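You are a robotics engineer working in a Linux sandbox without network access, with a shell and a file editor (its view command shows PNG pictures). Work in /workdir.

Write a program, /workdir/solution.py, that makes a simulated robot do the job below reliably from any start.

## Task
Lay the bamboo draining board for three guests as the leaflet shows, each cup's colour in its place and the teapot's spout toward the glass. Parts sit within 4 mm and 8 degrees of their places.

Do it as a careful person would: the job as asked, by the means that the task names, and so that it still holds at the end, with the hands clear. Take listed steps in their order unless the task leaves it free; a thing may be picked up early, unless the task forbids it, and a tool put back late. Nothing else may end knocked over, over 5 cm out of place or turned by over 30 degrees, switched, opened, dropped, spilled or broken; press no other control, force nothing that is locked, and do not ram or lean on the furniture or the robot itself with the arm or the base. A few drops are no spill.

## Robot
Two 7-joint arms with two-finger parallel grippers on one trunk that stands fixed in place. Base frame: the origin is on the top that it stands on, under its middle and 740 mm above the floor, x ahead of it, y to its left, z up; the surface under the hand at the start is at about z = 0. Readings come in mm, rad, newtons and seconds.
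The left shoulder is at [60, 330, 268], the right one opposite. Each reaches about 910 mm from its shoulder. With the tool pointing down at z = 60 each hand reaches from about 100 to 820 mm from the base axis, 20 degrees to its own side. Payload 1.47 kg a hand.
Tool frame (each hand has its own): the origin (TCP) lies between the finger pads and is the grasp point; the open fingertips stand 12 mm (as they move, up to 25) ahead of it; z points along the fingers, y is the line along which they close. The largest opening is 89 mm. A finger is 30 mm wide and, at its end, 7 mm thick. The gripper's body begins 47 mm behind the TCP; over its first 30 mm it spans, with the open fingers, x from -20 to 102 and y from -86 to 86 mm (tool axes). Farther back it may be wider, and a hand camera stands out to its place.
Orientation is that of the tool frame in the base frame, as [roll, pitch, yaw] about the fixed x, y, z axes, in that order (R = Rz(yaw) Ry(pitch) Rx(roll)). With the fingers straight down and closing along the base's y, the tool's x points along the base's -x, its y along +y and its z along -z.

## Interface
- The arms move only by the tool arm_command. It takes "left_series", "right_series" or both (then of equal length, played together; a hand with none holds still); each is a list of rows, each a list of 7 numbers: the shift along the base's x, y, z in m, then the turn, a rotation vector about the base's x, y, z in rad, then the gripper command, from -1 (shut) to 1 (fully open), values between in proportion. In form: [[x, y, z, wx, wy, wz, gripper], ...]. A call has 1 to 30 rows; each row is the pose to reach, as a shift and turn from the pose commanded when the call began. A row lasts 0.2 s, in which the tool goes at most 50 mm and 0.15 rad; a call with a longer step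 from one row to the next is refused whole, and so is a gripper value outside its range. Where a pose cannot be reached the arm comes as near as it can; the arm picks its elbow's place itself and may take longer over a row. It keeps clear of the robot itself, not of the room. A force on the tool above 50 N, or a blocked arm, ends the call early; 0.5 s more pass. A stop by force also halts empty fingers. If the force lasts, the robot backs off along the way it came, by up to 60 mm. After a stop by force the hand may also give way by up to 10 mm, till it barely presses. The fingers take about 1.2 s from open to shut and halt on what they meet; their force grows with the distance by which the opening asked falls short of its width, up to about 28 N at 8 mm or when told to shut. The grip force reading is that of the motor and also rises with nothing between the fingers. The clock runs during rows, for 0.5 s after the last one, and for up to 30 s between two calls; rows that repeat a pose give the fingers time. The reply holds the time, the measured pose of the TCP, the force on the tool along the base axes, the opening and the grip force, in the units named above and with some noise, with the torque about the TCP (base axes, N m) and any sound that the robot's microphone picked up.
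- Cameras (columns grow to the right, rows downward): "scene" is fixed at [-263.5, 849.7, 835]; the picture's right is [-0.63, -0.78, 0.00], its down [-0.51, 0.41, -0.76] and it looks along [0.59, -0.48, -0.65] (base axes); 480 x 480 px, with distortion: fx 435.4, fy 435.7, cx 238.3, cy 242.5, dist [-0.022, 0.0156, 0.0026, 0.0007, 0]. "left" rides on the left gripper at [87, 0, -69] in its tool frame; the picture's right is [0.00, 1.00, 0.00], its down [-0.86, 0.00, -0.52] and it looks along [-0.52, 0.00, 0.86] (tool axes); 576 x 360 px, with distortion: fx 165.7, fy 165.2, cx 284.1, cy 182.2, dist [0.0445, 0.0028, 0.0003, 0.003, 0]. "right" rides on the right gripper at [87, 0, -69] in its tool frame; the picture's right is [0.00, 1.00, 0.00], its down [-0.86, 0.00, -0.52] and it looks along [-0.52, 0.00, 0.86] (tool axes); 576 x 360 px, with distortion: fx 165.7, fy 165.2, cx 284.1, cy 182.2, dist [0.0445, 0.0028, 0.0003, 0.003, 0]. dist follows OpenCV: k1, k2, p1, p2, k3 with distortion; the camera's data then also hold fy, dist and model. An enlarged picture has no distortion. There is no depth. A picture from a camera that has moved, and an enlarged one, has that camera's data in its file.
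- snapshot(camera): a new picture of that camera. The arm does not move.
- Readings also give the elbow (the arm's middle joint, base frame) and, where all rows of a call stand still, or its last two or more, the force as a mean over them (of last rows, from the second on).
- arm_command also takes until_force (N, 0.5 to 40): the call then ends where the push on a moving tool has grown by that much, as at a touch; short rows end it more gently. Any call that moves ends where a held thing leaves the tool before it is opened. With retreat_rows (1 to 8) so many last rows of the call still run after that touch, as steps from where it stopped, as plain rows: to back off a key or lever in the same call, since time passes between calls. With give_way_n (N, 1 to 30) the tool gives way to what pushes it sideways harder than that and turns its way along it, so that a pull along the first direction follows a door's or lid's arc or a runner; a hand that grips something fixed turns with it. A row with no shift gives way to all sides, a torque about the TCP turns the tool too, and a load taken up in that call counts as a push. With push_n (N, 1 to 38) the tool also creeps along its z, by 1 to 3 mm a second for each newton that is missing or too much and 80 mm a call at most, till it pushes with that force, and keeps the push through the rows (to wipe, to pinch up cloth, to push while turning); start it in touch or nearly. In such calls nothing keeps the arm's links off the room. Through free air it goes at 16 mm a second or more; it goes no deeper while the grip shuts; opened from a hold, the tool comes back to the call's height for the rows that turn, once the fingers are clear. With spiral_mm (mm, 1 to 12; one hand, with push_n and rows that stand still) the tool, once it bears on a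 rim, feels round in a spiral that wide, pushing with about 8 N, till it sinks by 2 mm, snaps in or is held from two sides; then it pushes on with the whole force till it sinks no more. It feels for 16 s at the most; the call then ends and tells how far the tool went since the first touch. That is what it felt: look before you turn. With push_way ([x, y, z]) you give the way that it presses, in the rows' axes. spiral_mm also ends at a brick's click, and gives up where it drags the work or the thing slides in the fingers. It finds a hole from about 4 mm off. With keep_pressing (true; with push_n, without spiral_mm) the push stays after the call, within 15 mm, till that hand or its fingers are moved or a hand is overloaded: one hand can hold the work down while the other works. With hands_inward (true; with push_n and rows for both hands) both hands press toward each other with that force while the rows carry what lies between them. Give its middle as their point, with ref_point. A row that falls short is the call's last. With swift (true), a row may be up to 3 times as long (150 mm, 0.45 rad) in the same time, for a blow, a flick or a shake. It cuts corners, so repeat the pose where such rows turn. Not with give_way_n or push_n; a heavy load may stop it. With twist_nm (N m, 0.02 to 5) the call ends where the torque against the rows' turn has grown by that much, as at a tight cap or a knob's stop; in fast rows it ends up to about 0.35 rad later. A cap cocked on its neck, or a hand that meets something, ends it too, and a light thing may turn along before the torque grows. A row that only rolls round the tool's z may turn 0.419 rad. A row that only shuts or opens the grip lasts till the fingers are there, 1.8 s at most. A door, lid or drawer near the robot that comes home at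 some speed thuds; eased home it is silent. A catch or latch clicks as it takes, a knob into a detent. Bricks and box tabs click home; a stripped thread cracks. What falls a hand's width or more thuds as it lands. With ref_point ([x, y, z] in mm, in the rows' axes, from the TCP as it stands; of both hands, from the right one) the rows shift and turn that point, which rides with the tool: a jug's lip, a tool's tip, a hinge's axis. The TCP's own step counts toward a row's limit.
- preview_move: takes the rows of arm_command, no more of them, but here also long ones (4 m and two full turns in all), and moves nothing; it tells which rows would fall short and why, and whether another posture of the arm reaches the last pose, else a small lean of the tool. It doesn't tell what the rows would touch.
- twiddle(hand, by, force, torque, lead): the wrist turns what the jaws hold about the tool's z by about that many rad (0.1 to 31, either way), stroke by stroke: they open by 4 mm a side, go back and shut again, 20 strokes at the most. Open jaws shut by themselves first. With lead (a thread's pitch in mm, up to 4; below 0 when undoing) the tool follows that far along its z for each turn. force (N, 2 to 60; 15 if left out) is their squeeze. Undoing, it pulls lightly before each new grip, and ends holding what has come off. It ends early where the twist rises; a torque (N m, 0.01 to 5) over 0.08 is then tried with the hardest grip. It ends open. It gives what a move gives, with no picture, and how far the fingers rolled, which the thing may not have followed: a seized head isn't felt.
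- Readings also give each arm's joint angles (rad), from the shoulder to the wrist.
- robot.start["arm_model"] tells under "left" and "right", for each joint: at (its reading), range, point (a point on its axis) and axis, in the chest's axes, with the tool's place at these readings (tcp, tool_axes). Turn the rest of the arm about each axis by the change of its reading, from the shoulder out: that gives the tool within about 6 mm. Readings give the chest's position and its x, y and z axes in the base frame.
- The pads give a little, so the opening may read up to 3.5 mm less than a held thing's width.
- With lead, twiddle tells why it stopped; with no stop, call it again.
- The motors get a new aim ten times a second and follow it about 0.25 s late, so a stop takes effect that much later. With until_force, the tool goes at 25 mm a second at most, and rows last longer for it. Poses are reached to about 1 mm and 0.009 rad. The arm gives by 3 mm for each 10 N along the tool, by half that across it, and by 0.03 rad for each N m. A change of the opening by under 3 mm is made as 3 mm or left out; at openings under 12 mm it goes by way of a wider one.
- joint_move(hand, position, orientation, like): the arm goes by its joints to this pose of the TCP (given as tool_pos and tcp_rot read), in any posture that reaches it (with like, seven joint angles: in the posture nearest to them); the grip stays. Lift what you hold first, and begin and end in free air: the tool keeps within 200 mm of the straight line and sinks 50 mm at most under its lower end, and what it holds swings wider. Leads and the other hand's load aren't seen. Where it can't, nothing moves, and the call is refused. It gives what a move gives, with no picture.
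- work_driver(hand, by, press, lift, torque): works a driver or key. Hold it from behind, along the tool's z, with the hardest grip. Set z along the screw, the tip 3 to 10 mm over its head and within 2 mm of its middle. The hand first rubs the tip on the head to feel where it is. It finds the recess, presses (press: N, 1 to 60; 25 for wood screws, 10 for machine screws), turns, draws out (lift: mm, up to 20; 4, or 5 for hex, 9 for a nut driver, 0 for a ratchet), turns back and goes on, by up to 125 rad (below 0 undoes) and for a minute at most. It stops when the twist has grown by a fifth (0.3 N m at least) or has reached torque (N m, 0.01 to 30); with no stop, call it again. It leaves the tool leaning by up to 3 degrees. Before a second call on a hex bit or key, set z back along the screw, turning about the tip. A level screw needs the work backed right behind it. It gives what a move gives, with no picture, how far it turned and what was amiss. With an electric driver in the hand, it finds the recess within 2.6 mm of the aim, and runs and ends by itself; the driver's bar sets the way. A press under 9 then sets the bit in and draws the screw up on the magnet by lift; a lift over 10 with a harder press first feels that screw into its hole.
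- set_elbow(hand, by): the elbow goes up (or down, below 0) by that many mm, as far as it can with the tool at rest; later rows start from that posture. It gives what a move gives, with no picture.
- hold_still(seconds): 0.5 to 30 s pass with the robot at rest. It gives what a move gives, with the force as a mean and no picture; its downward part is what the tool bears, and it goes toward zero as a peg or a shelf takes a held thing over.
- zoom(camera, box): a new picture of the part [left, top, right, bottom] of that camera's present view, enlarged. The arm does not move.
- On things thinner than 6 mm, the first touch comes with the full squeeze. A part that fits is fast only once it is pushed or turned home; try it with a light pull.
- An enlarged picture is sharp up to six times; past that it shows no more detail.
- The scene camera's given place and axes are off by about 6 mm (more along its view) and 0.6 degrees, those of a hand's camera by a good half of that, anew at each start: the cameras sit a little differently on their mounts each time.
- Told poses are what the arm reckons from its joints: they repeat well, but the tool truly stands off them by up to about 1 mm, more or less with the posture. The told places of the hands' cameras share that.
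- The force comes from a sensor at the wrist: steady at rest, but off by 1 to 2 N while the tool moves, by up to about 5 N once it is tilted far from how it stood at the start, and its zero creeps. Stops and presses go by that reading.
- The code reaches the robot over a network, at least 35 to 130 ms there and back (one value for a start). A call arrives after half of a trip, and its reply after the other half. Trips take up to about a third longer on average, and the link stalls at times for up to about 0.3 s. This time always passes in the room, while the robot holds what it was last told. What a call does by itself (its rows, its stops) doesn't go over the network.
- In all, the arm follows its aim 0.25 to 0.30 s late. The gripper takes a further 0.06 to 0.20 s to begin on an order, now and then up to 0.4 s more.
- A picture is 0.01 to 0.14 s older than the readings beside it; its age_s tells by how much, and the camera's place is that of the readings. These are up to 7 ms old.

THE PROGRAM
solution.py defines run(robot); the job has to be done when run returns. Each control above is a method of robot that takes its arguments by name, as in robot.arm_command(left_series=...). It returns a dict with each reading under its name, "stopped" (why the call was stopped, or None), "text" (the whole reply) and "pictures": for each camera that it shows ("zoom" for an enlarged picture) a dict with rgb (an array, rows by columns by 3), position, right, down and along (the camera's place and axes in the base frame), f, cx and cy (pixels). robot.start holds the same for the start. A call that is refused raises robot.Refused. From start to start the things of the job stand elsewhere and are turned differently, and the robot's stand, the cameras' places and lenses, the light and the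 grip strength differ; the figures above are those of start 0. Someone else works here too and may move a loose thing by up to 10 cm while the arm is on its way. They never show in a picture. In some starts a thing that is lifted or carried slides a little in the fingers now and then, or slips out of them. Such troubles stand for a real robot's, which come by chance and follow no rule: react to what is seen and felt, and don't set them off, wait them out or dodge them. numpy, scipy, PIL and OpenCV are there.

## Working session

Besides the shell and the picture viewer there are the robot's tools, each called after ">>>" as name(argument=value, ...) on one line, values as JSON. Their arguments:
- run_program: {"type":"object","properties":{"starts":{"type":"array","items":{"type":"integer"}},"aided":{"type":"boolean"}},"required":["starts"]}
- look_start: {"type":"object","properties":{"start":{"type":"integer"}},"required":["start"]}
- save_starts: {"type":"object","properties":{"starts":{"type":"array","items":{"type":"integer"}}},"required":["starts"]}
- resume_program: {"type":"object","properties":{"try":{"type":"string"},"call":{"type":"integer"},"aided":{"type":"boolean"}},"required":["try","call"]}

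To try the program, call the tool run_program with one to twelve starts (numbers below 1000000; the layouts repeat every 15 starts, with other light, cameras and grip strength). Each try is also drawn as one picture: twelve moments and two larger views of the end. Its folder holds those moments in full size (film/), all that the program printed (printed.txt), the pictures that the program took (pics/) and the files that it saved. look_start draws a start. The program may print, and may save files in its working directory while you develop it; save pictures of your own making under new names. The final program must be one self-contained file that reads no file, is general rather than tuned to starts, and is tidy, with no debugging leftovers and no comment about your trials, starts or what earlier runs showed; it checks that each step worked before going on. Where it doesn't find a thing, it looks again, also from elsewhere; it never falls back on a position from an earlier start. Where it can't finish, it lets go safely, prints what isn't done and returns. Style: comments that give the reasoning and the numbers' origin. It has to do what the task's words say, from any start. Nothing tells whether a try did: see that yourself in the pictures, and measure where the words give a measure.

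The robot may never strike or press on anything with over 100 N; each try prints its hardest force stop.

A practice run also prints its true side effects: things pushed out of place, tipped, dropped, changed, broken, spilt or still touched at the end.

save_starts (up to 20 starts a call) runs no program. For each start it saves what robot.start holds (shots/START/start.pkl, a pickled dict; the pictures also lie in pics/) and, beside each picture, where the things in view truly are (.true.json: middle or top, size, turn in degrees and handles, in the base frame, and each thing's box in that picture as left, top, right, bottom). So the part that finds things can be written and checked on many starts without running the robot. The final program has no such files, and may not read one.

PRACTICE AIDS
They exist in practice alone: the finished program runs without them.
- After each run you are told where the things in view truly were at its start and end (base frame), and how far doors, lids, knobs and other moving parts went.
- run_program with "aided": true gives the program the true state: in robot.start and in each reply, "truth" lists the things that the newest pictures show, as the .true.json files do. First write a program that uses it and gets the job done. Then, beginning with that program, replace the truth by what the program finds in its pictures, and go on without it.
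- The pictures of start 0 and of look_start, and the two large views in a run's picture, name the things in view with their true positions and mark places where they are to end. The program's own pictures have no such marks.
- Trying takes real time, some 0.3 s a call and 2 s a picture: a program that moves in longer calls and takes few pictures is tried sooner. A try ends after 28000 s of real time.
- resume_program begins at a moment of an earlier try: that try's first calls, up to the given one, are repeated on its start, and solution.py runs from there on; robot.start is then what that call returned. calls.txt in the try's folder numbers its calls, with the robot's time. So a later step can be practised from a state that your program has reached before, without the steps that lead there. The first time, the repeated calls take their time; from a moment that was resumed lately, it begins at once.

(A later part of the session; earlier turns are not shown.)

View /tmp/m.png

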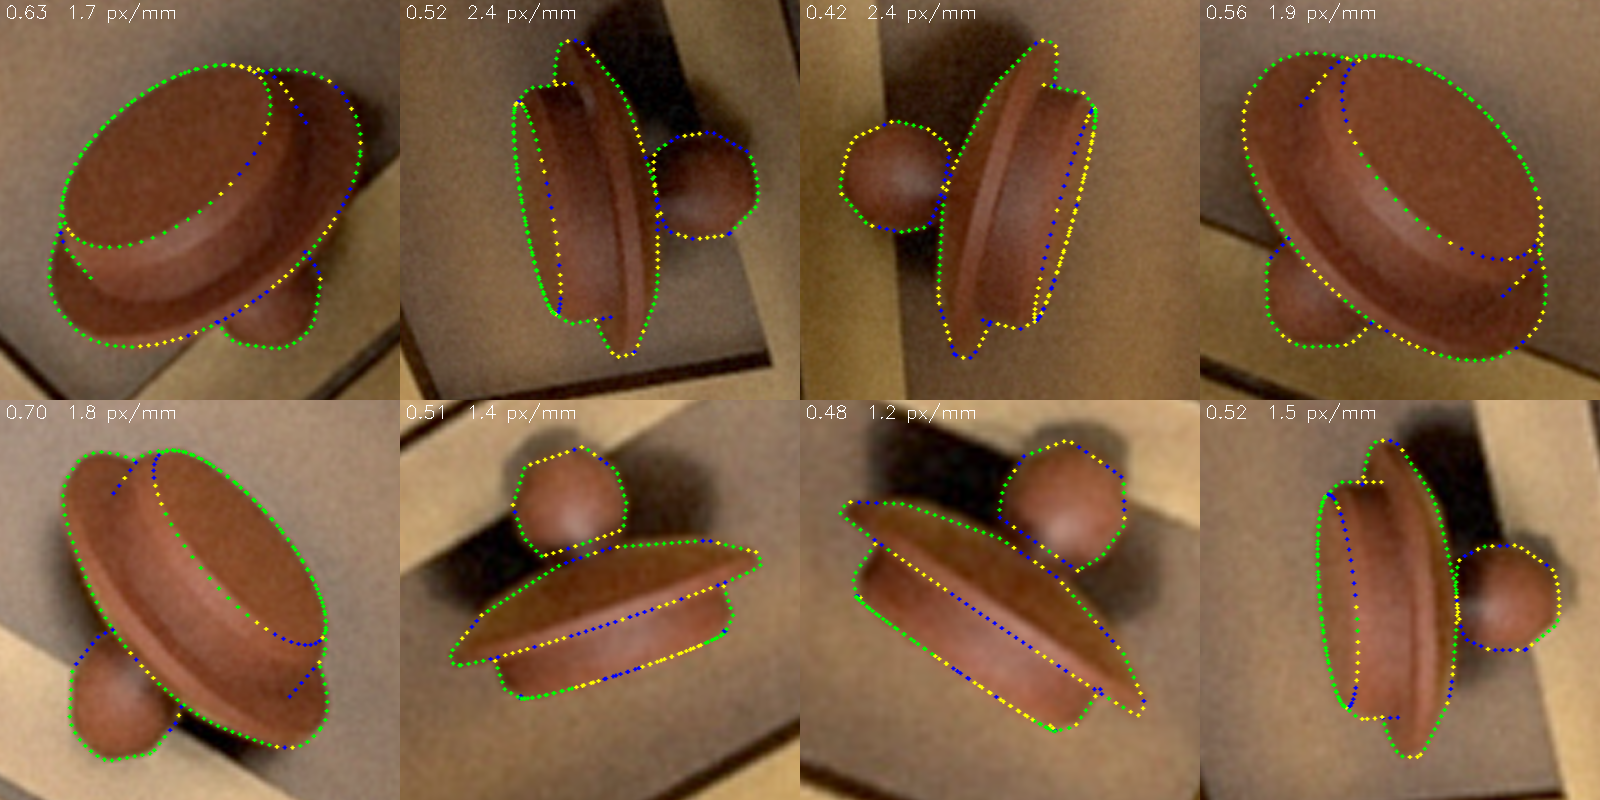

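```bash
cd /workdir && wc -l src/*.py && cat src/50_scene.py
```

```text
   134 src/10_geometry.py
   220 src/20_shapes.py
   329 src/30_vision.py
   220 src/40_arm.py
   323 src/50_scene.py
   269 src/60_planner.py
   548 src/70_job.py
  2043 total


# ---------------------------------------------------------------------------
# What stands where.
# ---------------------------------------------------------------------------

# Support for a pose: bare wood gives up to 0.3, a round thing of another kind
# up to 0.6, and the thing itself from 0.6 in deep shade to nearly 1.
THERE, FOUND, SURE = 0.4, 0.5, 0.8
# From close by, bare wood gives under 0.1, and a dark part in the hand's shade as little as 0.3.
GONE = 0.22
# A part on its side is told by its silhouette, and any two straight edges side by side give that up to 0.55.
FOUND_LYING = 0.58
# A coaster's underside is a plain oblong of nearly a pocket's size, and an empty pocket gives it up to 0.6.
FOUND_UPTURNED = 0.65
# A part on wood of its own brightness falls short of these by up to so much, until it is seen from close by.
DOUBT = 0.2


class Thing:
    """A thing with the pose that it was last seen in, kept relative to whatever carries it."""

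    def __init__(self, name, shape, pose=None, base=None, seat=None, sink=0.0):
        self.name, self.kind, self.base, self.seat, self.sink = name, shape, base, seat, sink
        self.shape = shape  # its kind, unless it lies on its side
        self.carrier, self.offset = None, pose

    @property
    def pose(self):
        return self.offset if self.carrier is None else self.carrier.pose @ self.offset

    def put(self, pose, carrier=None):
        self.carrier, self.offset = carrier, pose if carrier is None else inverse(carrier.pose) @ pose

    @property
    def state(self):
        return self.shape, self.carrier, self.offset

    @state.setter
    def state(self, state):
        self.shape, self.carrier, self.offset = state

    def swap(self, other):
        self.state, other.state = other.state, self.state

    @property
    def has_fallen(self):
        return self.shape is not self.kind

    def stand_up(self):
        """Count a held part as righted, with the end upward from which the hand has come."""
        shape = self.shape
        offsets = [self.offset @ turn @ shape.stands for turn in shape.turns]
        self.shape, self.offset = shape.righted, min(offsets, key=lambda offset: offset[2, 2])

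    @property
    def footing(self):
        """The pose that a grip goes by: upright pads can take a round part however it leans, but not a coaster."""
        if self.kind is COASTER:
            return self.pose
        x, y, z = self.pose[:3, 3]
        # A fallen part is held so low down that the fingertips can't follow it into a pocket.
        floor = BOARD_TOP if self.has_fallen and z > BOARD_TOP / 2 else 0.0
        return upright(x, y, max(z, floor), yaw_of(self.pose))

    @property
    def goal(self):
        return self.base.pose @ self.seat

    def sits(self, pose):
        """Seats have 1.2 to 2.5 mm of play and are 5 mm deep or more, so a part on their edge is high or askew."""
        error = inverse(self.goal) @ self.shape.turned_like(pose, self.goal)
        return (np.hypot(*error[:2, 3]) < 3.5 and -4 < error[2, 3] < 2.5
                and tilt_of(error) < np.radians(3.5) and abs(yaw_of(error)) < np.radians(5))

    @property
    def is_home(self):
        return self.base is None or (self.carrier is self.base and self.base.is_home and self.sits(self.pose))

    def seen_at(self, pose):
        """The height of a seat's floor, or of the table, is known better than a picture tells."""
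        if self.base.is_home and not self.has_fallen and self.sits(pose):
            self.put(upright(*pose[:2, 3], self.goal[2, 3], yaw_of(pose)), self.base)
        elif self.shape in LYING.get(self.kind, []) and pose[2, 3] < 3 and tilt_of(pose) < 0.15:
            self.put(upright(*pose[:2, 3], 0, yaw_of(pose)))
        else:
            self.put(pose)

    @property
    def points(self):
        return apply(self.pose, np.vstack(self.shape.hulls))

    @property
    def surround(self):
        """What a picture of it should hold."""
        return 1.2 * self.points - 0.2 * self.points.mean(axis=0)

    def blocks(self):
        """Its body in the base frame, as rows like those of Shape.body with the yaw added."""
        pose, rows = self.pose, []
        for (x, y, length, width, rounding, top, slant), hull in zip(self.shape.body, self.shape.hulls):
            askew = top / 2 * np.sin(tilt_of(pose))
            rows.append((*apply(pose, (x, y, top / 2))[:2], length, width, rounding + askew,
                         apply(pose, hull)[:, 2].max(), slant, yaw_of(pose)))
        return rows


def gap(points, blocks):
    """The least distance from these points to the blocks: 100 mm at most, 0 or less inside.

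    The blocks are solid down to the table.
    """
    def sideways(points, blocks):
        x, y, length, width, rounding, _, slant, yaw = blocks.T
        dx, dy, cos, sin = points[:, :1] - x, points[:, 1:2] - y, np.cos(yaw), np.sin(yaw)
        along, across = dx * cos + dy * sin, dy * cos - dx * sin - slant * points[:, 2:]
        return np.hypot(np.maximum(abs(along) - length, 0), np.maximum(abs(across) - width, 0)) - rounding

    middle = points.mean(axis=0, keepdims=True)
    near = blocks[sideways(middle, blocks)[0] < np.linalg.norm(points - middle, axis=1).max() + 100]
    aside, above = sideways(points, near), points[:, 2:] - near[:, 5]
    return np.where(above > 0, np.hypot(np.maximum(aside, 0), above), aside).min(initial=100.0)


def around(pose, reach):
    x, y = pose[:2, 3]
    return x - reach, x + reach, y - reach, y + reach


class Scene:
    def __init__(self):
        self.stand, self.wall = Thing("stand", STAND, np.eye(4)), Thing("wall", WALL)
        self.board, self.leaflet = Thing("board", BOARD), Thing("leaflet", LEAFLET)
        named = {"board": self.board}
        for name, shape, base, place, sink in STEPS:
            named[name] = Thing(name, shape, None, named[base], upright(*place), sink)
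        self.parts = [named[step[0]] for step in STEPS]
        self.table = self.last_loss = None
        self.begun = False  # until a part has been picked up, all are on the table

    def lay_out(self, board):
        self.board.put(board)
        self.last_loss = board
        y = board[1, 3]
        self.wall.put(upright(0, y + TABLE_HALF))
        self.table = (0, TABLE_FRONT, y - TABLE_HALF + 20, y + TABLE_HALF - 20)

    def known(self, *but):
        return [thing for thing in (self.stand, self.wall, self.board, self.leaflet, *self.parts)
                if thing.offset is not None and thing not in but]

    def blocks(self, *but):
        return np.array([row for thing in self.known(*but) for row in thing.blocks()])

    def lost(self):
        return [part for part in self.parts if part.offset is None]

    def loose(self):
        return [part for part in self.parts if part.offset is not None and part.carrier is None]

    def held_by(self, *arms):
        return [part for part in self.parts if part.carrier in arms]

    def with_seat(self, kind):
        """The parts of a kind whose seats are ready for them."""
        return [part for part in self.parts if part.kind is kind and part.base.is_home]

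    def forget(self, thing):
        """Whatever stood on it is no longer known either."""
        for part in self.parts:
            if part.carrier is thing:
                self.forget(part)
        self.last_loss = thing.pose
        thing.state = thing.kind, None, None

    def unhidden(self, thing, views):
        """These views, less what other things hide of this one: only what stands higher than its edges can."""
        level = apply(thing.pose, thing.shape.edges[:, :3])[:, 2].min()
        hulls = [apply(other.pose, hull) for other in self.known(thing, self.wall) for hull in other.shape.hulls]
        hulls = [np.maximum(hull, (-np.inf, -np.inf, level)) for hull in hulls if hull[:, 2].max() > level + 1]
        return [view.behind(hulls) for view in views]

    def measure(self, thing, views, reach, freedom):
        """The best pose within reach (mm) of where a thing is thought to be, its support, and how much of it shows."""
        if not views:
            return thing.pose, 0.0, 0.0
        shape, guess = thing.shape, thing.pose
        views = self.unhidden(thing, views)
        best = best_fit(shape, [guess], views, freedom)
        if best[1] < SURE and best[2] > 0:
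            guesses = search(shape, views, around(guess, reach), 2, guess[2, 3])
            guesses = [shape.turned_like(pose, guess) for pose in guesses]
            if freedom is ASKEW:
                guesses += [way for pose in (guess, *guesses[:1]) for way in tipped_ways(shape, pose, views[0].eye)]
            if isinstance(thing.carrier, Arm) and best[1] < FOUND:
                guesses += slid_ways(guess) + swivelled_ways(guess, thing.carrier.pose, shape.width)
            other = best_fit(shape, guesses, views, freedom)
            # A sliver of an outline fits anywhere, so another pose must show enough and be clearly better.
            if other[1] > best[1] + 0.08 and other[2] > min(0.3, best[2]):
                best = other
        log("   measure", dump("measure", views, name=thing.name, guess=guess, result=best, freedom=freedom, held=isinstance(thing.carrier, Arm)), thing.name, "moved", (best[0] - guess)[:3, 3], "tilt", np.degrees(tilt_of(best[0])), "yaw", np.degrees(wrap(yaw_of(best[0]) - yaw_of(guess))), "sup", best[1], "seen", best[2], true_error(thing, best[0]))  #D
        return best

    def recheck(self, views):
        """Forget the loose parts that these pictures show to be gone: what falls may push others away."""
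        for part in self.loose():
            near = showing(part.shape, part.pose, views)
            if near and part.pose[2, 3] < 3:
                near = self.unhidden(part, near)
                _, score, seen = best_fit(part.shape, [part.pose], near, FLAT)
                log("   recheck", part.name, score, seen)  #D
                if seen > 2 and score < GONE:
                    self.forget(part)

    def guesses(self, kind, views, area, count):
        """(shape, pose, freedom) for where parts of a kind may be: on the table, the board or what is laid on it."""
        board, outline = np.array(self.board.blocks()), self.board.points
        x0, y0 = np.maximum(area[::2], outline[:, :2].min(axis=0))
        x1, y1 = np.minimum(area[1::2], outline[:, :2].max(axis=0))

        def on_table(shape, views=views):
            return [pose for pose in search(shape, views, area, count) if gap(pose[None, :3, 3], board) > 0]

        def on_board(shape, levels):
            return [pose for level in levels if self.begun and x0 < x1 and y0 < y1
                    for pose in search(shape, views, (x0, x1, y0, y1), 2, level)]

        # An outline is still found from 3 mm above or below, so levels 6 mm apart miss nothing.
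        seats = [part.goal[2, 3] + up for part in self.with_seat(kind) for up in (0, 6)]
        levels = {6 * round(level / 6) - 1 for level in (29, 35, 41, 47, *seats)}
        yield from ((kind, pose, FLAT) for pose in on_table(kind))
        yield from ((kind, pose, ASKEW) for pose in on_board(kind, levels))
        for shape in LYING.get(kind, []) if self.begun else []:
            # Bowls roll till they meet something, often the board's side, whose edges would then outweigh theirs.
            beside = [view.behind([outline[outline[:, 2] > BOARD_TOP / 2]]) for view in views]
            for poses, seen_in in ((on_table(shape, beside), beside), (on_board(shape, (35, 45)), views)):
                for pose in poses:
                    yield shape, refit_lying(shape, pose, showing(shape, pose, seen_in)), ASKEW
        if self.begun and kind is COASTER:
            yield from ((shape, pose, FLAT) for shape in (UPTURNED, ON_END) for pose in on_table(shape))
            yield from ((UPTURNED, pose, ASKEW) for pose in on_board(UPTURNED, (29, 35, 41, 47)))
            for pose in self.leaning(views):
                # It may just as well lean on another part, and then lies only roughly in the plane that was searched.
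                loosely = fit(UPTURNED, pose, showing(UPTURNED, pose, views), 3 * ASKEW, (10, 8, 6, 5, 4, 3))
                yield from itertools.product((COASTER, UPTURNED), (pose, loosely), [ASKEW])

    def leaning(self, views):
        """Guesses for a coaster that has one end on the table and the other on an edge of the board.

        Its length makes that 20 degrees at the least, and steps of 7 degrees move its ends by 6 mm.
        """
        for side, (length, distance) in enumerate(((180, 110), (110, 180)) * 2):
            for slope in np.radians(range(20, 63, 7)):
                frame = (self.board.pose @ upright(0, 0, 0, side * np.pi / 2)
                         @ pose_of((0, -distance, BOARD_TOP), (slope, 0, 0)))
                for pose in search(UPTURNED, [view.within(frame) for view in views], (-length, length, -60, 0), 1):
                    yield frame @ pose

    def candidates(self, kind, views, area, count):
        """(rank, kind, shape, pose, whether it is beyond doubt) for whatever looks like a part of this kind."""
        # The edges of known parts could pass for this kind's, so they are left out; but it may stand on some.
        bases = [base for part in self.with_seat(kind) for base in (part.base, part.base.base)]
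        hulls = [apply(other.pose, hull)
                 for other in self.known(*bases) if other in self.parts for hull in other.shape.hulls]
        views = [view.behind(hulls) for view in views]
        for shape, pose, freedom in self.guesses(kind, views, area, count):
            pose, score, seen = best_fit(shape, [pose], showing(shape, pose, views), freedom)
            needed = FOUND if shape is kind else FOUND_UPTURNED if kind is COASTER else FOUND_LYING
            if score > THERE: log("   candidate", shape is not kind, pose[:3, 3].round(), round(np.degrees(tilt_of(pose))), score, seen) if count < 7 and self.begun else None  #D
            # A fit that is free to rise and tip finds some match in any one picture, so it needs more than two.
            if score > needed - DOUBT and seen > (0.5 if freedom is FLAT else 2):
                # A longer outline is less likely to match by chance, or to match a part of something else.
                rank = score * np.sqrt(len((shape if kind is COASTER else kind).edges))
                yield rank, kind, shape, pose, score > needed

    def find(self, things, views, area):
        """Give poses to these lost parts: the best borne out among those that stand clear of all else.

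        Tells the places that remain in doubt, the likeliest first.
        """
        candidates = [candidate for kind, count in Counter(thing.kind for thing in things).items()
                      for candidate in self.candidates(kind, views, area, 3 + 2 * count)]
        doubts = []
        for _, kind, shape, pose, sure in sorted(candidates, key=lambda each: (each[4], each[0]), reverse=True):
            for thing in [thing for thing in things if thing.kind is kind and thing.offset is None][:1]:
                # Its middle, from just above where a seat would hold it, must be free of all else.
                core = np.vstack([shape.hulls[0] * (0.7 if shape is kind else 0.4), (0, 0, 0)])
                if gap(apply(pose, np.maximum(core, (-np.inf, -np.inf, thing.sink + 2))), self.blocks()) <= 0:
                    continue
                if sure:
                    thing.shape = shape
                    thing.put(pose)
                elif all(apart(pose, other) > 30 for other in doubts):
                    doubts.append(pose)
        self.sort_by_colour(things, views)
        for thing in things:
            if thing.offset is not None:
                thing.seen_at(thing.pose)
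        log("   find", dump("find", views, area=area, names=[thing.name for thing in things], known={thing.name: thing.pose for thing in self.known()}), [(thing.name, None if thing.pose is None else thing.pose[:3, 3].round().tolist()) for thing in things], "doubts", [pose[:3, 3].round().tolist() for pose in doubts])  #D
        return doubts

    @staticmethod
    def sort_by_colour(things, views):
        """Share out the poses among the cups of each kind so that each gets the one of its colour."""
        for kind in (AROMA_CUP, TASTING_CUP):
            cups = [thing for thing in things if thing.kind is kind]
            found = [(cup.state, tint_inside(cup.shape, cup.pose, views)) for cup in cups if cup.offset is not None]
            order = min(itertools.permutations(cups, len(found)), key=lambda order: sum(
                np.linalg.norm(tint - TINTS[cup.name.split()[0]]) for cup, (_, tint) in zip(order, found)))
            for cup in cups:
                cup.state = kind, None, None
            for cup, (state, _) in zip(order, found):
                cup.state = state

    def find_leaflet(self, views):
        """It stands beyond the board and faces the robot; its lower edge leads to it."""
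        x, y = self.board.pose[:2, 3]
        guesses = search(LEAFLET, views, (x + 110, TABLE_FRONT, y - 300, y + 300), 3,
                         yaws=-np.pi / 2 + np.arange(-0.5, 0.5, 0.02))
        pose, score, _ = best_fit(LEAFLET, guesses, views, FLAT * 7, (30, 20, 12, 8, 5, 3, 2))
        log("   leaflet", pose[:3, 3] if pose is not None else None, score)  #D
        if score > THERE:
            self.leaflet.put(pose)
```

```bash
cd /workdir && cat src/70_job.py
```

```text
# ---------------------------------------------------------------------------
# The job.
# ---------------------------------------------------------------------------

TOUCH = 5.0         # N; the force reading is off by up to 2 N while the tool moves
SQUEEZE = 5.0       # mm, for about 17 N; fingers told to shut would snap at a part as it slips, and throw it over
FULL_SQUEEZE = 9.0  # for pressing on a part, and for the coasters, which swivel when held off their middle
SURVEY_HEIGHT = 300  # of the TCP, which keeps the fingertips over the leaflet's 265 mm
PARK_HEIGHT = 450    # over the other hand's camera, and so out of its pictures
TRIES = 18           # for one part; every fifth goes to a fresh look at everything
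# Twists at which the camera's 120 degrees add up to a circle.  From one place a round thing
# passes for a smaller one nearer by, so a search has to see everything from two.
ALL_ROUND = (-2.1, 0.0, 2.1)
TWICE_ROUND = (-2.6, -1.56, -0.52, 0.52, 1.56, 2.6)


class Job:
    def __init__(self, robot):
        self.arms = [Arm(robot, side) for side in ("left", "right")]
        self.scene = Scene()
        self.planner = Planner(self.scene, self.arms)
        self.parked = set()

    # Moving about.

    def follow(self, arm, stances):
        rise = stances[0][2] - arm.aim[2, 3]
        if rise > 1 and not arm.slide(raised(arm.aim, rise)):
            raise Trouble(f"the {arm.side} hand could not rise")
        for a, b in zip(stances, stances[1:]):
            # The joints bow a way by about 12 mm in 160, which is within the room left for it.
            # A leaning tool strays from the blend as it twists or tips, so it goes in shorter pieces too.
            radius, _, height, twist, lean = abs(b - a)
            pieces = 1 + int(max(np.hypot(radius, height) / 160, lean / 0.55, twist * max(abs(a[4]), abs(b[4])) / 0.8))
            for stance in np.linspace(a, b, pieces + 1)[1:]:
                arm.swing(arm.tool_at(stance))

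    def travel(self, arm, goal):
        """Straight up, across by the joints, and straight down to the goal."""
        stances = self.planner.way(arm, goal, DETOURS)
        log("  travel", arm.side, np.array(stances))  #D
        self.parked.discard(arm)
        try:
            self.follow(arm, stances)
        except OutOfReach:
            # The robot knows its own body better; the widest detour keeps farthest from it.
            self.follow(arm, self.planner.way(arm, goal, DETOURS[-1:]))
        if not arm.slide(goal):
            raise OutOfReach(f"the {arm.side} hand could not come down")

    def park(self, arm):
        """High up and out to its own side, as far as the wall lets it."""
        if arm not in self.parked:
            sideways = self.scene.wall.pose[1, 3] - 150 - arm.shoulder[1]
            azimuth = min(0.9 * arm.outward, np.arcsin(np.clip(sideways / 330, -0.3, 1)))
            goal = arm.tool_at((330, azimuth, PARK_HEIGHT, 0, 0))
            try:
                self.travel(arm, goal)
            except OutOfReach:
                # High over everything, the robot can be left to find its own way round its body.
                arm.slide(raised(arm.aim, PARK_HEIGHT - arm.aim[2, 3]))
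                arm.swing(goal)
            self.parked.add(arm)

    def use(self, arm):
        for other in self.arms:
            if other is not arm:
                self.park(other)

    def look_from(self, arm, x, y, height, look, twists=ALL_ROUND):
        """The pictures that look() takes as the wrist turns, from over this point or as near to it as is easy."""
        self.use(arm)
        radius, azimuth, *_ = arm.stance_of(tool_pose((x, y, height), 0))
        azimuth, views = np.clip(azimuth, -MAX_AZIMUTH, MAX_AZIMUTH), []
        for twist in sorted(twists, reverse=bool(arm.stance_of(arm.aim)[3] > 0)):
            # Near the other arm the robot may refuse; a look from farther back then has to do.
            for limit in (560, 460, 360):
                try:
                    self.travel(arm, arm.tool_at((np.clip(radius, 330, limit), azimuth, height, twist, 0)))
                except OutOfReach:
                    continue
                views += look()
                break
        return views

    def handiest(self, x, y):
        return min(self.arms, key=lambda arm: arm.stretch(x, y))

    # Finding things.

    def look_at_board(self, arm, count):
        """In so many pictures side by side."""
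        cuts = np.linspace(-175, 175, count + 1)
        return [view for left, right in zip(cuts, cuts[1:]) for view in arm.look_at(
            apply(self.scene.board.pose, corners((left - 10, right + 10, -110, 110, BOARD_TOP, 100))))]

    def find_board(self):
        """Nothing is known yet, so the hands stay high, each in front of its own shoulder."""
        for arm in self.arms:
            arm.slide(raised(arm.aim, max(0, SURVEY_HEIGHT + 30 - arm.aim[2, 3])))
        views = []
        for twist, azimuth in ((0, -0.4), (2, -0.3), (-2, -0.3)):
            # The hand that is farther over on the other's side makes room first.
            for arm in sorted(self.arms, key=lambda arm: arm.outward * arm.aim[1, 3]):
                arm.swing(arm.tool_at((420, azimuth * arm.outward, SURVEY_HEIGHT + 30, twist, 0)))
                views += arm.look_wide(2)
            guesses = search(BOARD, views, (100, 650, -650, 650), 3)
            # The cameras' mounts are not measured yet, so pictures disagree by some millimetres.
            pose, score, _ = best_fit(BOARD, guesses, views, FLAT * 7, (12, 8, 5, 3, 2))
            log("board", pose[:3, 3], score)  #D
            if score > THERE:
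                self.scene.lay_out(pose)
                return
        raise Trouble("the board is not to be seen")

    def survey(self):
        """Each hand looks all round from two stations on its side, and measures its mount on the board."""
        scene, views = self.scene, []
        for arm in self.arms:
            x, y = scene.board.pose[:2, 3]
            high = [view for station in (y + 430 * arm.outward, y + 150 * arm.outward)
                    for view in self.look_from(arm, 350, station, SURVEY_HEIGHT, lambda: arm.look_wide(3))]
            low = self.look_from(arm, x, y, 180, lambda: self.look_at_board(arm, 2))
            arm.mount, pose = fit_mount(BOARD, scene.board.pose, high + low)
            score, _ = support(BOARD, pose, low)
            log("mount", arm.mount[:3, 3], Rotation.from_matrix(arm.mount[:3, :3]).as_rotvec() * 1000, pose[:3, 3], np.degrees(yaw_of(pose)), score)  #D
            if score < FOUND:
                raise Trouble("the board is not where it was first seen")
            scene.board.put(pose)
            views += high
        scene.find_leaflet(views)
        scene.find(scene.parts, views, scene.table)

    def look_for_lost(self, x, y, reach):
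        """Look all round from over a point for whatever is missing."""
        scene = self.scene
        if scene.lost():
            arm = self.handiest(x, y)
            views = self.look_from(arm, x, y, SURVEY_HEIGHT, lambda: arm.look_wide(3), TWICE_ROUND)
            x0, x1, y0, y1 = scene.table
            area = max(x0, x - reach), min(x1, x + reach), max(y0, y - reach), min(y1, y + reach)
            scene.recheck(views)
            for doubt in scene.find(scene.lost(), views, area)[:2]:
                self.look_closer(doubt)

    def look_closer(self, place):
        """Settle whether something that looks a little like a lost part is one."""
        if self.scene.lost():
            x, y, z = place[:3, 3]
            arm, box = self.handiest(x, y), corners((*around(place, 55), z, z + 50))
            views = self.look_from(arm, x, y, 170, lambda: arm.look_at(box), TWICE_ROUND)
            self.scene.find(self.scene.lost(), views, around(place, 25))

    def look_everywhere(self):
        """A part on its side is recognised only from within some 250 mm, so the stations stand close together."""
        y = self.scene.board.pose[1, 3]
        stations = [upright(x, y + aside) for x in (220, 460) for aside in (-450, -150, 150, 450)]
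        for station in sorted(stations, key=lambda station: apart(station, self.scene.last_loss)):
            self.look_for_lost(*station[:2, 3], 450)

    def check_board(self, views):
        """Measure the board afresh: a hand's errors then drop out of its aim."""
        scene = self.scene
        pose, score, seen = scene.measure(scene.board, views, 130, UPRIGHT)
        # From low down, the parts on it may leave too little in sight to tell anything.
        if seen > 0.25:
            if score < FOUND:
                raise Trouble("the board is not to be seen")
            scene.board.put(pose)

    def check_board_round(self, arm, place, reach):
        self.check_board(arm.look_at(corners((*around(place, reach), BOARD_TOP, BOARD_TOP))))

    def check_neighbours(self, arm, place, thing):
        """Someone may have moved a thing by up to 100 mm, and the hand needs some 90 mm round it."""
        scene = self.scene
        views = arm.look_at(corners((*around(place, 170), 0, 50)))
        for other in (scene.board, *scene.loose()):
            if other is not thing and gap(place[None, :3, 3] * (1, 1, 0), np.array(other.blocks())) < 100:
                last = other.state
                _, score, seen = scene.measure(other, views, 6, FLAT)
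                # If it turns up nowhere else, it may just be in shade, and its place is still kept clear of.
                if score < THERE and seen > 0.5 and not self.look_nearby(other, views):
                    other.state = last

    def look_nearby(self, thing, views):
        """Search these pictures for a thing that is not where it was; tells whether it turned up."""
        scene, last = self.scene, thing.pose
        if thing is scene.board:
            pose, score, seen = scene.measure(thing, views, 130, FLAT)
            thing.put(pose)
            return score > FOUND and seen > 0.3
        scene.forget(thing)
        scene.find([thing], views, around(last, 140))
        return thing.offset is not None

    def check_face(self, thing, views):
        """Only its hollows tell which way up a coaster lies: they give 0.4 or more, and its plain underside nothing."""
        views = self.scene.unhidden(thing, views)
        score, seen = support(HOLLOWS, fit(COASTER, thing.pose, views, UPRIGHT), views)
        log("   face", score, seen)  #D
        shape = COASTER if score > GONE else UPTURNED
        if seen > 0.5 and shape is not thing.shape:
            thing.state = shape, None, thing.pose
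            raise Trouble(f"the {thing.name} lies the other way up")

    def sight(self, arm, thing, freedom):
        """Measure a part from close by.  If it is gone, look for it, and have the step begun again."""
        views = arm.look_at(thing.surround)
        pose, score, seen = self.scene.measure(thing, views, 12, freedom)
        if score < GONE or seen < 0.25:
            x, y = thing.pose[:2, 3]
            if not self.look_nearby(thing, arm.look_wide(2)):
                self.look_for_lost(x, y, 250)
            raise Trouble(f"the {thing.name} is not where it was")
        thing.seen_at(pose)
        if thing.shape in (COASTER, UPTURNED):
            self.check_face(thing, views)

    def inspect(self):
        """Measure everything on the board from all round, and check the cups' colours."""
        scene = self.scene
        x, y = scene.board.pose[:2, 3]
        arm = self.handiest(x, y)
        views = self.look_from(arm, x, y, 220, lambda: self.look_at_board(arm, 3))
        self.check_board(views)
        for part in scene.parts:
            if part.carrier is not None:
                # Little shows of a part that bears another; how that one stands tells the rest.
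                freedom = FLAT if any(other.carrier is part for other in scene.parts) else ASKEW
                pose, score, seen = scene.measure(part, views, 6, freedom)
                if seen > 0.7 and not (score > THERE and part.sits(pose)):
                    # Nothing that was laid is touched again without a closer look.
                    x, y = part.pose[:2, 3]
                    arm = self.handiest(x, y)
                    close = self.look_from(arm, x, y, 170, lambda: arm.look_at(part.surround))
                    pose, score, seen = scene.measure(part, close, 12, freedom)
                if seen > 0.7 and score > GONE:
                    part.seen_at(pose)
                elif seen > 0.7:
                    scene.forget(part)
                log("  inspect", part.name, None if part.offset is None else (inverse(part.goal) @ part.pose)[:3, 3], part.is_home)  #D
        scene.sort_by_colour([part for part in scene.parts if part.carrier is not None], views)

    # Handling a part.

    def approach(self, arm, tool, rise):
        """Go to so far over a pose; one that the arm turns out not to reach is not planned again."""
        try:
            self.travel(arm, raised(tool, rise))
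            if not arm.reaches(tool):
                raise OutOfReach(f"the {arm.side} hand does not reach down there")
        except OutOfReach:
            self.planner.refused.append((arm, tool))
            raise

    def lower(self, arm, tool):
        """Come down feeling for a touch; what is met on the way is left again at once."""
        if not arm.slide(tool, 5, until_force=TOUCH):
            log("  stopped", arm.stopped, (arm.pose - tool)[:3, 3])  #D
            arm.slide(raised(arm.aim, 20))
            raise Trouble(f"the {arm.side} hand met something")

    def pick(self, thing, plan):
        arm, shape, planned = plan.arm, thing.shape, thing.footing
        grip, opening = inverse(planned) @ plan.pick, shape.width + OPEN_TO_PICK
        on_table, was_home = planned[2, 3] < 3 and tilt_of(thing.pose) < 0.03, thing.is_home
        self.use(arm)
        # The fingers narrow before they set out and widen only over the part.
        arm.grip(min(arm.asked, opening))
        self.approach(arm, plan.pick, hover_height(shape))
        arm.grip(opening)
        self.check_neighbours(arm, planned, thing)
        # Look from the hover, from just over the part, and with the fingers round it.
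        for rise, freedom in ((shape.height - shape.tips + 10, FLAT), (0, UPRIGHT)):
            self.sight(arm, thing, freedom if on_table else ASKEW)
            if thing.is_home and not was_home:
                raise Trouble(f"the {thing.name} is in its place after all")
            tool = shape.turned_like(thing.footing, planned) @ grip
            strain = self.planner.strain(arm, tool, 0, opening, self.scene.blocks(thing))
            if apart(tool, plan.pick) > 10 or strain == np.inf:
                raise Trouble(f"things have moved round the {thing.name}")
            self.lower(arm, raised(tool, rise))
        self.sight(arm, thing, UPRIGHT if on_table else ASKEW)
        arm.grip(shape.width - (FULL_SQUEEZE if thing.kind is COASTER else SQUEEZE))
        log("  gripped", arm.opening, "offset", (inverse(arm.pose) @ thing.pose)[:3, 3])  #D
        if arm.is_empty or arm.opening > shape.width + 2.5:
            arm.grip(opening)
            raise Trouble(f"the fingers did not close on the {thing.name} as they should")
        thing.put(thing.pose, arm)
        self.scene.begun = True
        self.check_hold(thing)
        before = thing.pose
        arm.slide(raised(arm.aim, 20), 7)
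        self.check_hold(thing)
        if thing.pose[2, 3] < before[2, 3] + 10:
            # Half of the lift went into sliding, so the pads have lost its widest place: better to grip afresh.
            arm.slide(raised(arm.aim, -20), 2, until_force=TOUCH)
            self.let_go(thing, planned, False)
            raise Trouble(f"the {thing.name} has slid in the fingers")

    def check_hold(self, thing):
        """Measure how a part sits in the fingers, where it may have slid."""
        arm = thing.carrier
        if arm.is_empty:
            raise Trouble(f"the {thing.name} has slipped")
        # In the slanted grip the rim is seen edge-on, which tells nothing sure.
        if abs(thing.offset[2, 2]) > 0.8:
            pose, score, _ = self.scene.measure(thing, arm.look_at(thing.surround), 12, ASKEW)
            log("  hold", arm.opening, (inverse(arm.pose) @ pose)[:3, 3])  #D
            if score > THERE:
                thing.put(pose, arm)

    def goal_seen(self, thing, spot, reach):
        """Where the held part is to go, by a fresh look."""
        if spot is not None:
            return spot
        arm, base = thing.carrier, thing.base
        self.check_board_round(arm, thing.goal, reach)
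        if base is not self.scene.board:
            pose, score, seen = self.scene.measure(base, arm.look_at(base.points), 3, FLAT)
            if seen > 0.5 and score < GONE:
                self.scene.forget(base)
                raise Trouble(f"the {base.name} is not where it was")
            if seen > 0.5 and score > 0.65:
                base.put(pose, base.carrier)
        return thing.goal

    def carry(self, thing, spot, sink):
        """Bring the held part over its goal, and again if the goal has moved or the part has swivelled meanwhile."""
        arm, goal = thing.carrier, thing.goal if spot is None else spot
        for _ in range(4):
            strain, tool = self.planner.best_place(arm, thing, goal, inverse(thing.offset))
            if strain == np.inf:
                break
            try:
                self.approach(arm, tool, sink + HOVER)
            except OutOfReach:
                continue
            finally:
                self.check_hold(thing)
            planned, goal = goal, self.goal_seen(thing, spot, 150)
            self.check_neighbours(arm, goal, thing)
            if apart(planned, goal) < 10 and tilt_of(thing.pose) < 0.2:
                return goal
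        raise NoRoom(f"the {arm.side} hand has no room to set the {thing.name} down")

    def place(self, thing, spot):
        """Set the held part into its seat, or down on this spot of the table."""
        arm, sink = thing.carrier, thing.sink if spot is None else 0
        goal = self.carry(thing, spot, sink)

        def aim(rise):
            return raised(thing.shape.turned_like(goal, thing.pose) @ inverse(thing.offset), rise)

        self.lower(arm, aim(sink + 5))
        for attempt in range(4):
            self.check_hold(thing)
            goal = self.goal_seen(thing, spot, 110)
            arm.slide(aim(sink + 2))
            log("  over", (inverse(goal) @ thing.pose)[:3, 3], "tool err", (arm.pose - arm.aim)[:3, 3])  #D
            arm.slide(aim(-8), 2, until_force=TOUCH - 1)
            log("  down", (inverse(goal) @ thing.pose)[:3, 3], bool(arm.stopped))  #D
            if attempt > 0 and thing.pose[2, 3] - goal[2, 3] > 3:
                # Twice on the seat's edge: the aim is off by more than the play, so feel round for the seat.
                arm.grip(thing.shape.width - FULL_SQUEEZE)
                arm.slide(arm.aim, push_n=6, spiral_mm=4, push_way=[0, 0, -1])
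                log("  spiral", (inverse(goal) @ thing.pose)[:3, 3], arm.reply["text"][:500])  #D
                self.check_hold(thing)
            if thing.pose[2, 3] - goal[2, 3] < 3 or attempt == 3:
                break
            arm.slide(raised(arm.aim, 5))
        self.let_go(thing, goal, spot is None)

    def let_go(self, thing, goal, on_base):
        arm, shape = thing.carrier, thing.shape
        pose = shape.turned_like(thing.pose, goal)
        arm.grip(shape.width + OPEN_TO_LEAVE)
        thing.put(pose if on_base else upright(*pose[:2, 3], goal[2, 3], yaw_of(pose)), thing.base if on_base else None)
        # Slowly, in case the part clings to a pad.
        arm.slide(raised(arm.aim, shape.height - shape.tips + 15), 12)
        if on_base:
            self.check_board_round(arm, goal, 110)
            self.sight(arm, thing, ASKEW)
        log("  left", (inverse(thing.goal if on_base else goal) @ thing.pose)[:3, 3], "home", thing.is_home)  #D

    def let_down(self, thing, spots):
        """With the hand leaning as it is, lower a part that may hang anyhow till the table bears it."""
        arm = thing.carrier
        for spot in spots:
            radius, azimuth, *_ = arm.stance_of(tool_pose(spot[:3, 3], 0))
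            try:
                self.travel(arm, arm.tool_at((radius, azimuth, 150, *arm.stance_of(arm.aim)[3:])))
                break
            except OutOfReach:
                continue
        # Twice a touch is enough to swivel it level again.
        arm.slide(raised(arm.aim, -arm.aim[2, 3]), 5, until_force=2 * TOUCH)

    def free_hand(self, thing):
        """Set a held part down anywhere on the table, or find where it fell."""
        arm = thing.carrier
        spots = self.planner.free_spots(thing, [arm])
        for spot in spots if not arm.is_empty else []:
            try:
                return self.place(thing, spot)
            except NoRoom:
                continue
            except Trouble as trouble:
                log("TROUBLE (free_hand)", trouble)  #D
                break
        if not arm.is_empty:
            self.let_down(thing, spots)
        # Even a part that has slipped may have landed between the fingertips.
        arm.grip(thing.shape.width + OPEN_TO_LEAVE)
        self.look_again_for(thing)

    def look_again_for(self, thing):
        """Find a part that has got away, and see what it has done to the laid ones."""
        x, y = thing.pose[:2, 3]
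        self.scene.forget(thing)
        self.look_for_lost(x, y, 300)
        if any(part.carrier is not None for part in self.scene.parts):
            self.inspect()

    def move(self, thing, plan):
        log(thing.name, "plan", plan.cost, plan.arm.side, plan.arm.stance_of(plan.pick), None if plan.spot is None else plan.spot[:2, 3])  #D
        try:
            self.pick(thing, plan)
            if thing.has_fallen and plan.spot is None:
                thing.stand_up()
                self.free_hand(thing)
                if thing.has_fallen and thing.kind in LYING:
                    # Let go on its rim, a bowl rolls on to its side or its foot.
                    self.look_again_for(thing)
            else:
                self.place(thing, plan.spot)
        except Trouble as trouble:
            log("TROUBLE (move)", trouble)  #D
            if thing.carrier is plan.arm:
                self.free_hand(thing)
            raise

    def take_stock(self):
        """When a step keeps failing, something is not where it is thought to be: look at everything afresh."""
        for arm in self.arms:
            self.park(arm)
        self.inspect()
        for part in self.scene.loose():
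            self.scene.forget(part)
        self.look_for_lost(*self.scene.board.pose[:2, 3], 450)
        self.look_everywhere()

    def drag(self, thing):
        """Pull a part clear with the fingertips on its top: rubber holds on it better than it does on wood."""
        arm, tool, shift = self.planner.plan_drag(thing)
        log(thing.name, "drag", arm.side, arm.stance_of(tool), shift[:2, 3], "tilt", np.degrees(tilt_of(thing.pose)))  #D
        self.use(arm)
        arm.grip(0)
        self.approach(arm, tool, HOVER)
        planned = thing.pose
        self.sight(arm, thing, ASKEW)
        if apart(planned, thing.pose) > 5:
            raise Trouble(f"the {thing.name} has moved")
        arm.slide(raised(tool, -5), 5, until_force=TOUCH - 1)
        log("  touched", (arm.pose - tool)[:3, 3], bool(arm.stopped))  #D
        arm.slide(shift @ arm.aim, 3, push_n=TOUCH - 1, push_way=[0, 0, -1])
        log("  dragged", (arm.pose - tool)[:3, 3], arm.stopped)  #D
        arm.slide(raised(arm.pose, HOVER))
        self.look_again_for(thing)

    def set_aside(self, thing):
        """Bring a part out into the open, after whatever hems it in."""
        others = self.planner.in_the_way(thing)
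        if others is None:
            return self.drag(thing)
        for part in (*others, thing):
            self.move(part, self.planner.plan_aside(part))

    def advance(self, thing):
        """Do the one thing that brings this part nearer to its place."""
        # Parts that are up on the board or on another, but not in their places; the uppermost first.
        strays = [part for part in reversed(self.scene.parts)
                  if part is not thing and part.offset is not None and part.pose[2, 3] > 10 and not part.is_home]
        if thing.offset is None:
            self.look_everywhere()
        elif strays:
            self.set_aside(strays[0])
        else:
            try:
                plan = self.planner.plan(thing)
            except NoRoom:
                self.set_aside(thing)
            else:
                self.move(thing, plan)

    def lay_parts(self):
        """Work on the first part that is not in its place; after any trouble, go on from what is then seen."""
        tries = dict.fromkeys(self.scene.parts, 0)
        while waiting := [part for part in self.scene.parts if not part.is_home]:
            thing = waiting[0]
            tries[thing] += 5 if thing.offset is None else 1
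            if tries[thing] > TRIES:
                raise Trouble(f"giving up on the {thing.name}")
            try:
                for part in self.scene.held_by(*self.arms):
                    self.free_hand(part)
                if tries[thing] % 5 == 0:
                    self.take_stock()
                else:
                    self.advance(thing)
            except Trouble as trouble:
                print(trouble)
                log("TROUBLE", trouble)  #D

    def work(self):
        self.find_board()
        self.survey()
        self.look_everywhere()
        for _ in range(3):
            self.lay_parts()
            self.inspect()
            if all(part.is_home for part in self.scene.parts):
                break

    def retire(self):
        """Leave nothing in the fingers, and take the hands away."""
        for arm in self.arms:
            try:
                for part in self.scene.held_by(arm):
                    self.free_hand(part)
                self.park(arm)
            except Trouble as trouble:
                print(trouble)


def run(robot):
    job = Job(robot)
    try:
        job.work()
    except Trouble as trouble:
        print(trouble)
    if job.scene.table is not None:
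        job.retire()
    undone = [part.name for part in job.scene.parts if not part.is_home]
    print("Not done: " + ", ".join(undone) if undone else "The board is laid.")
```

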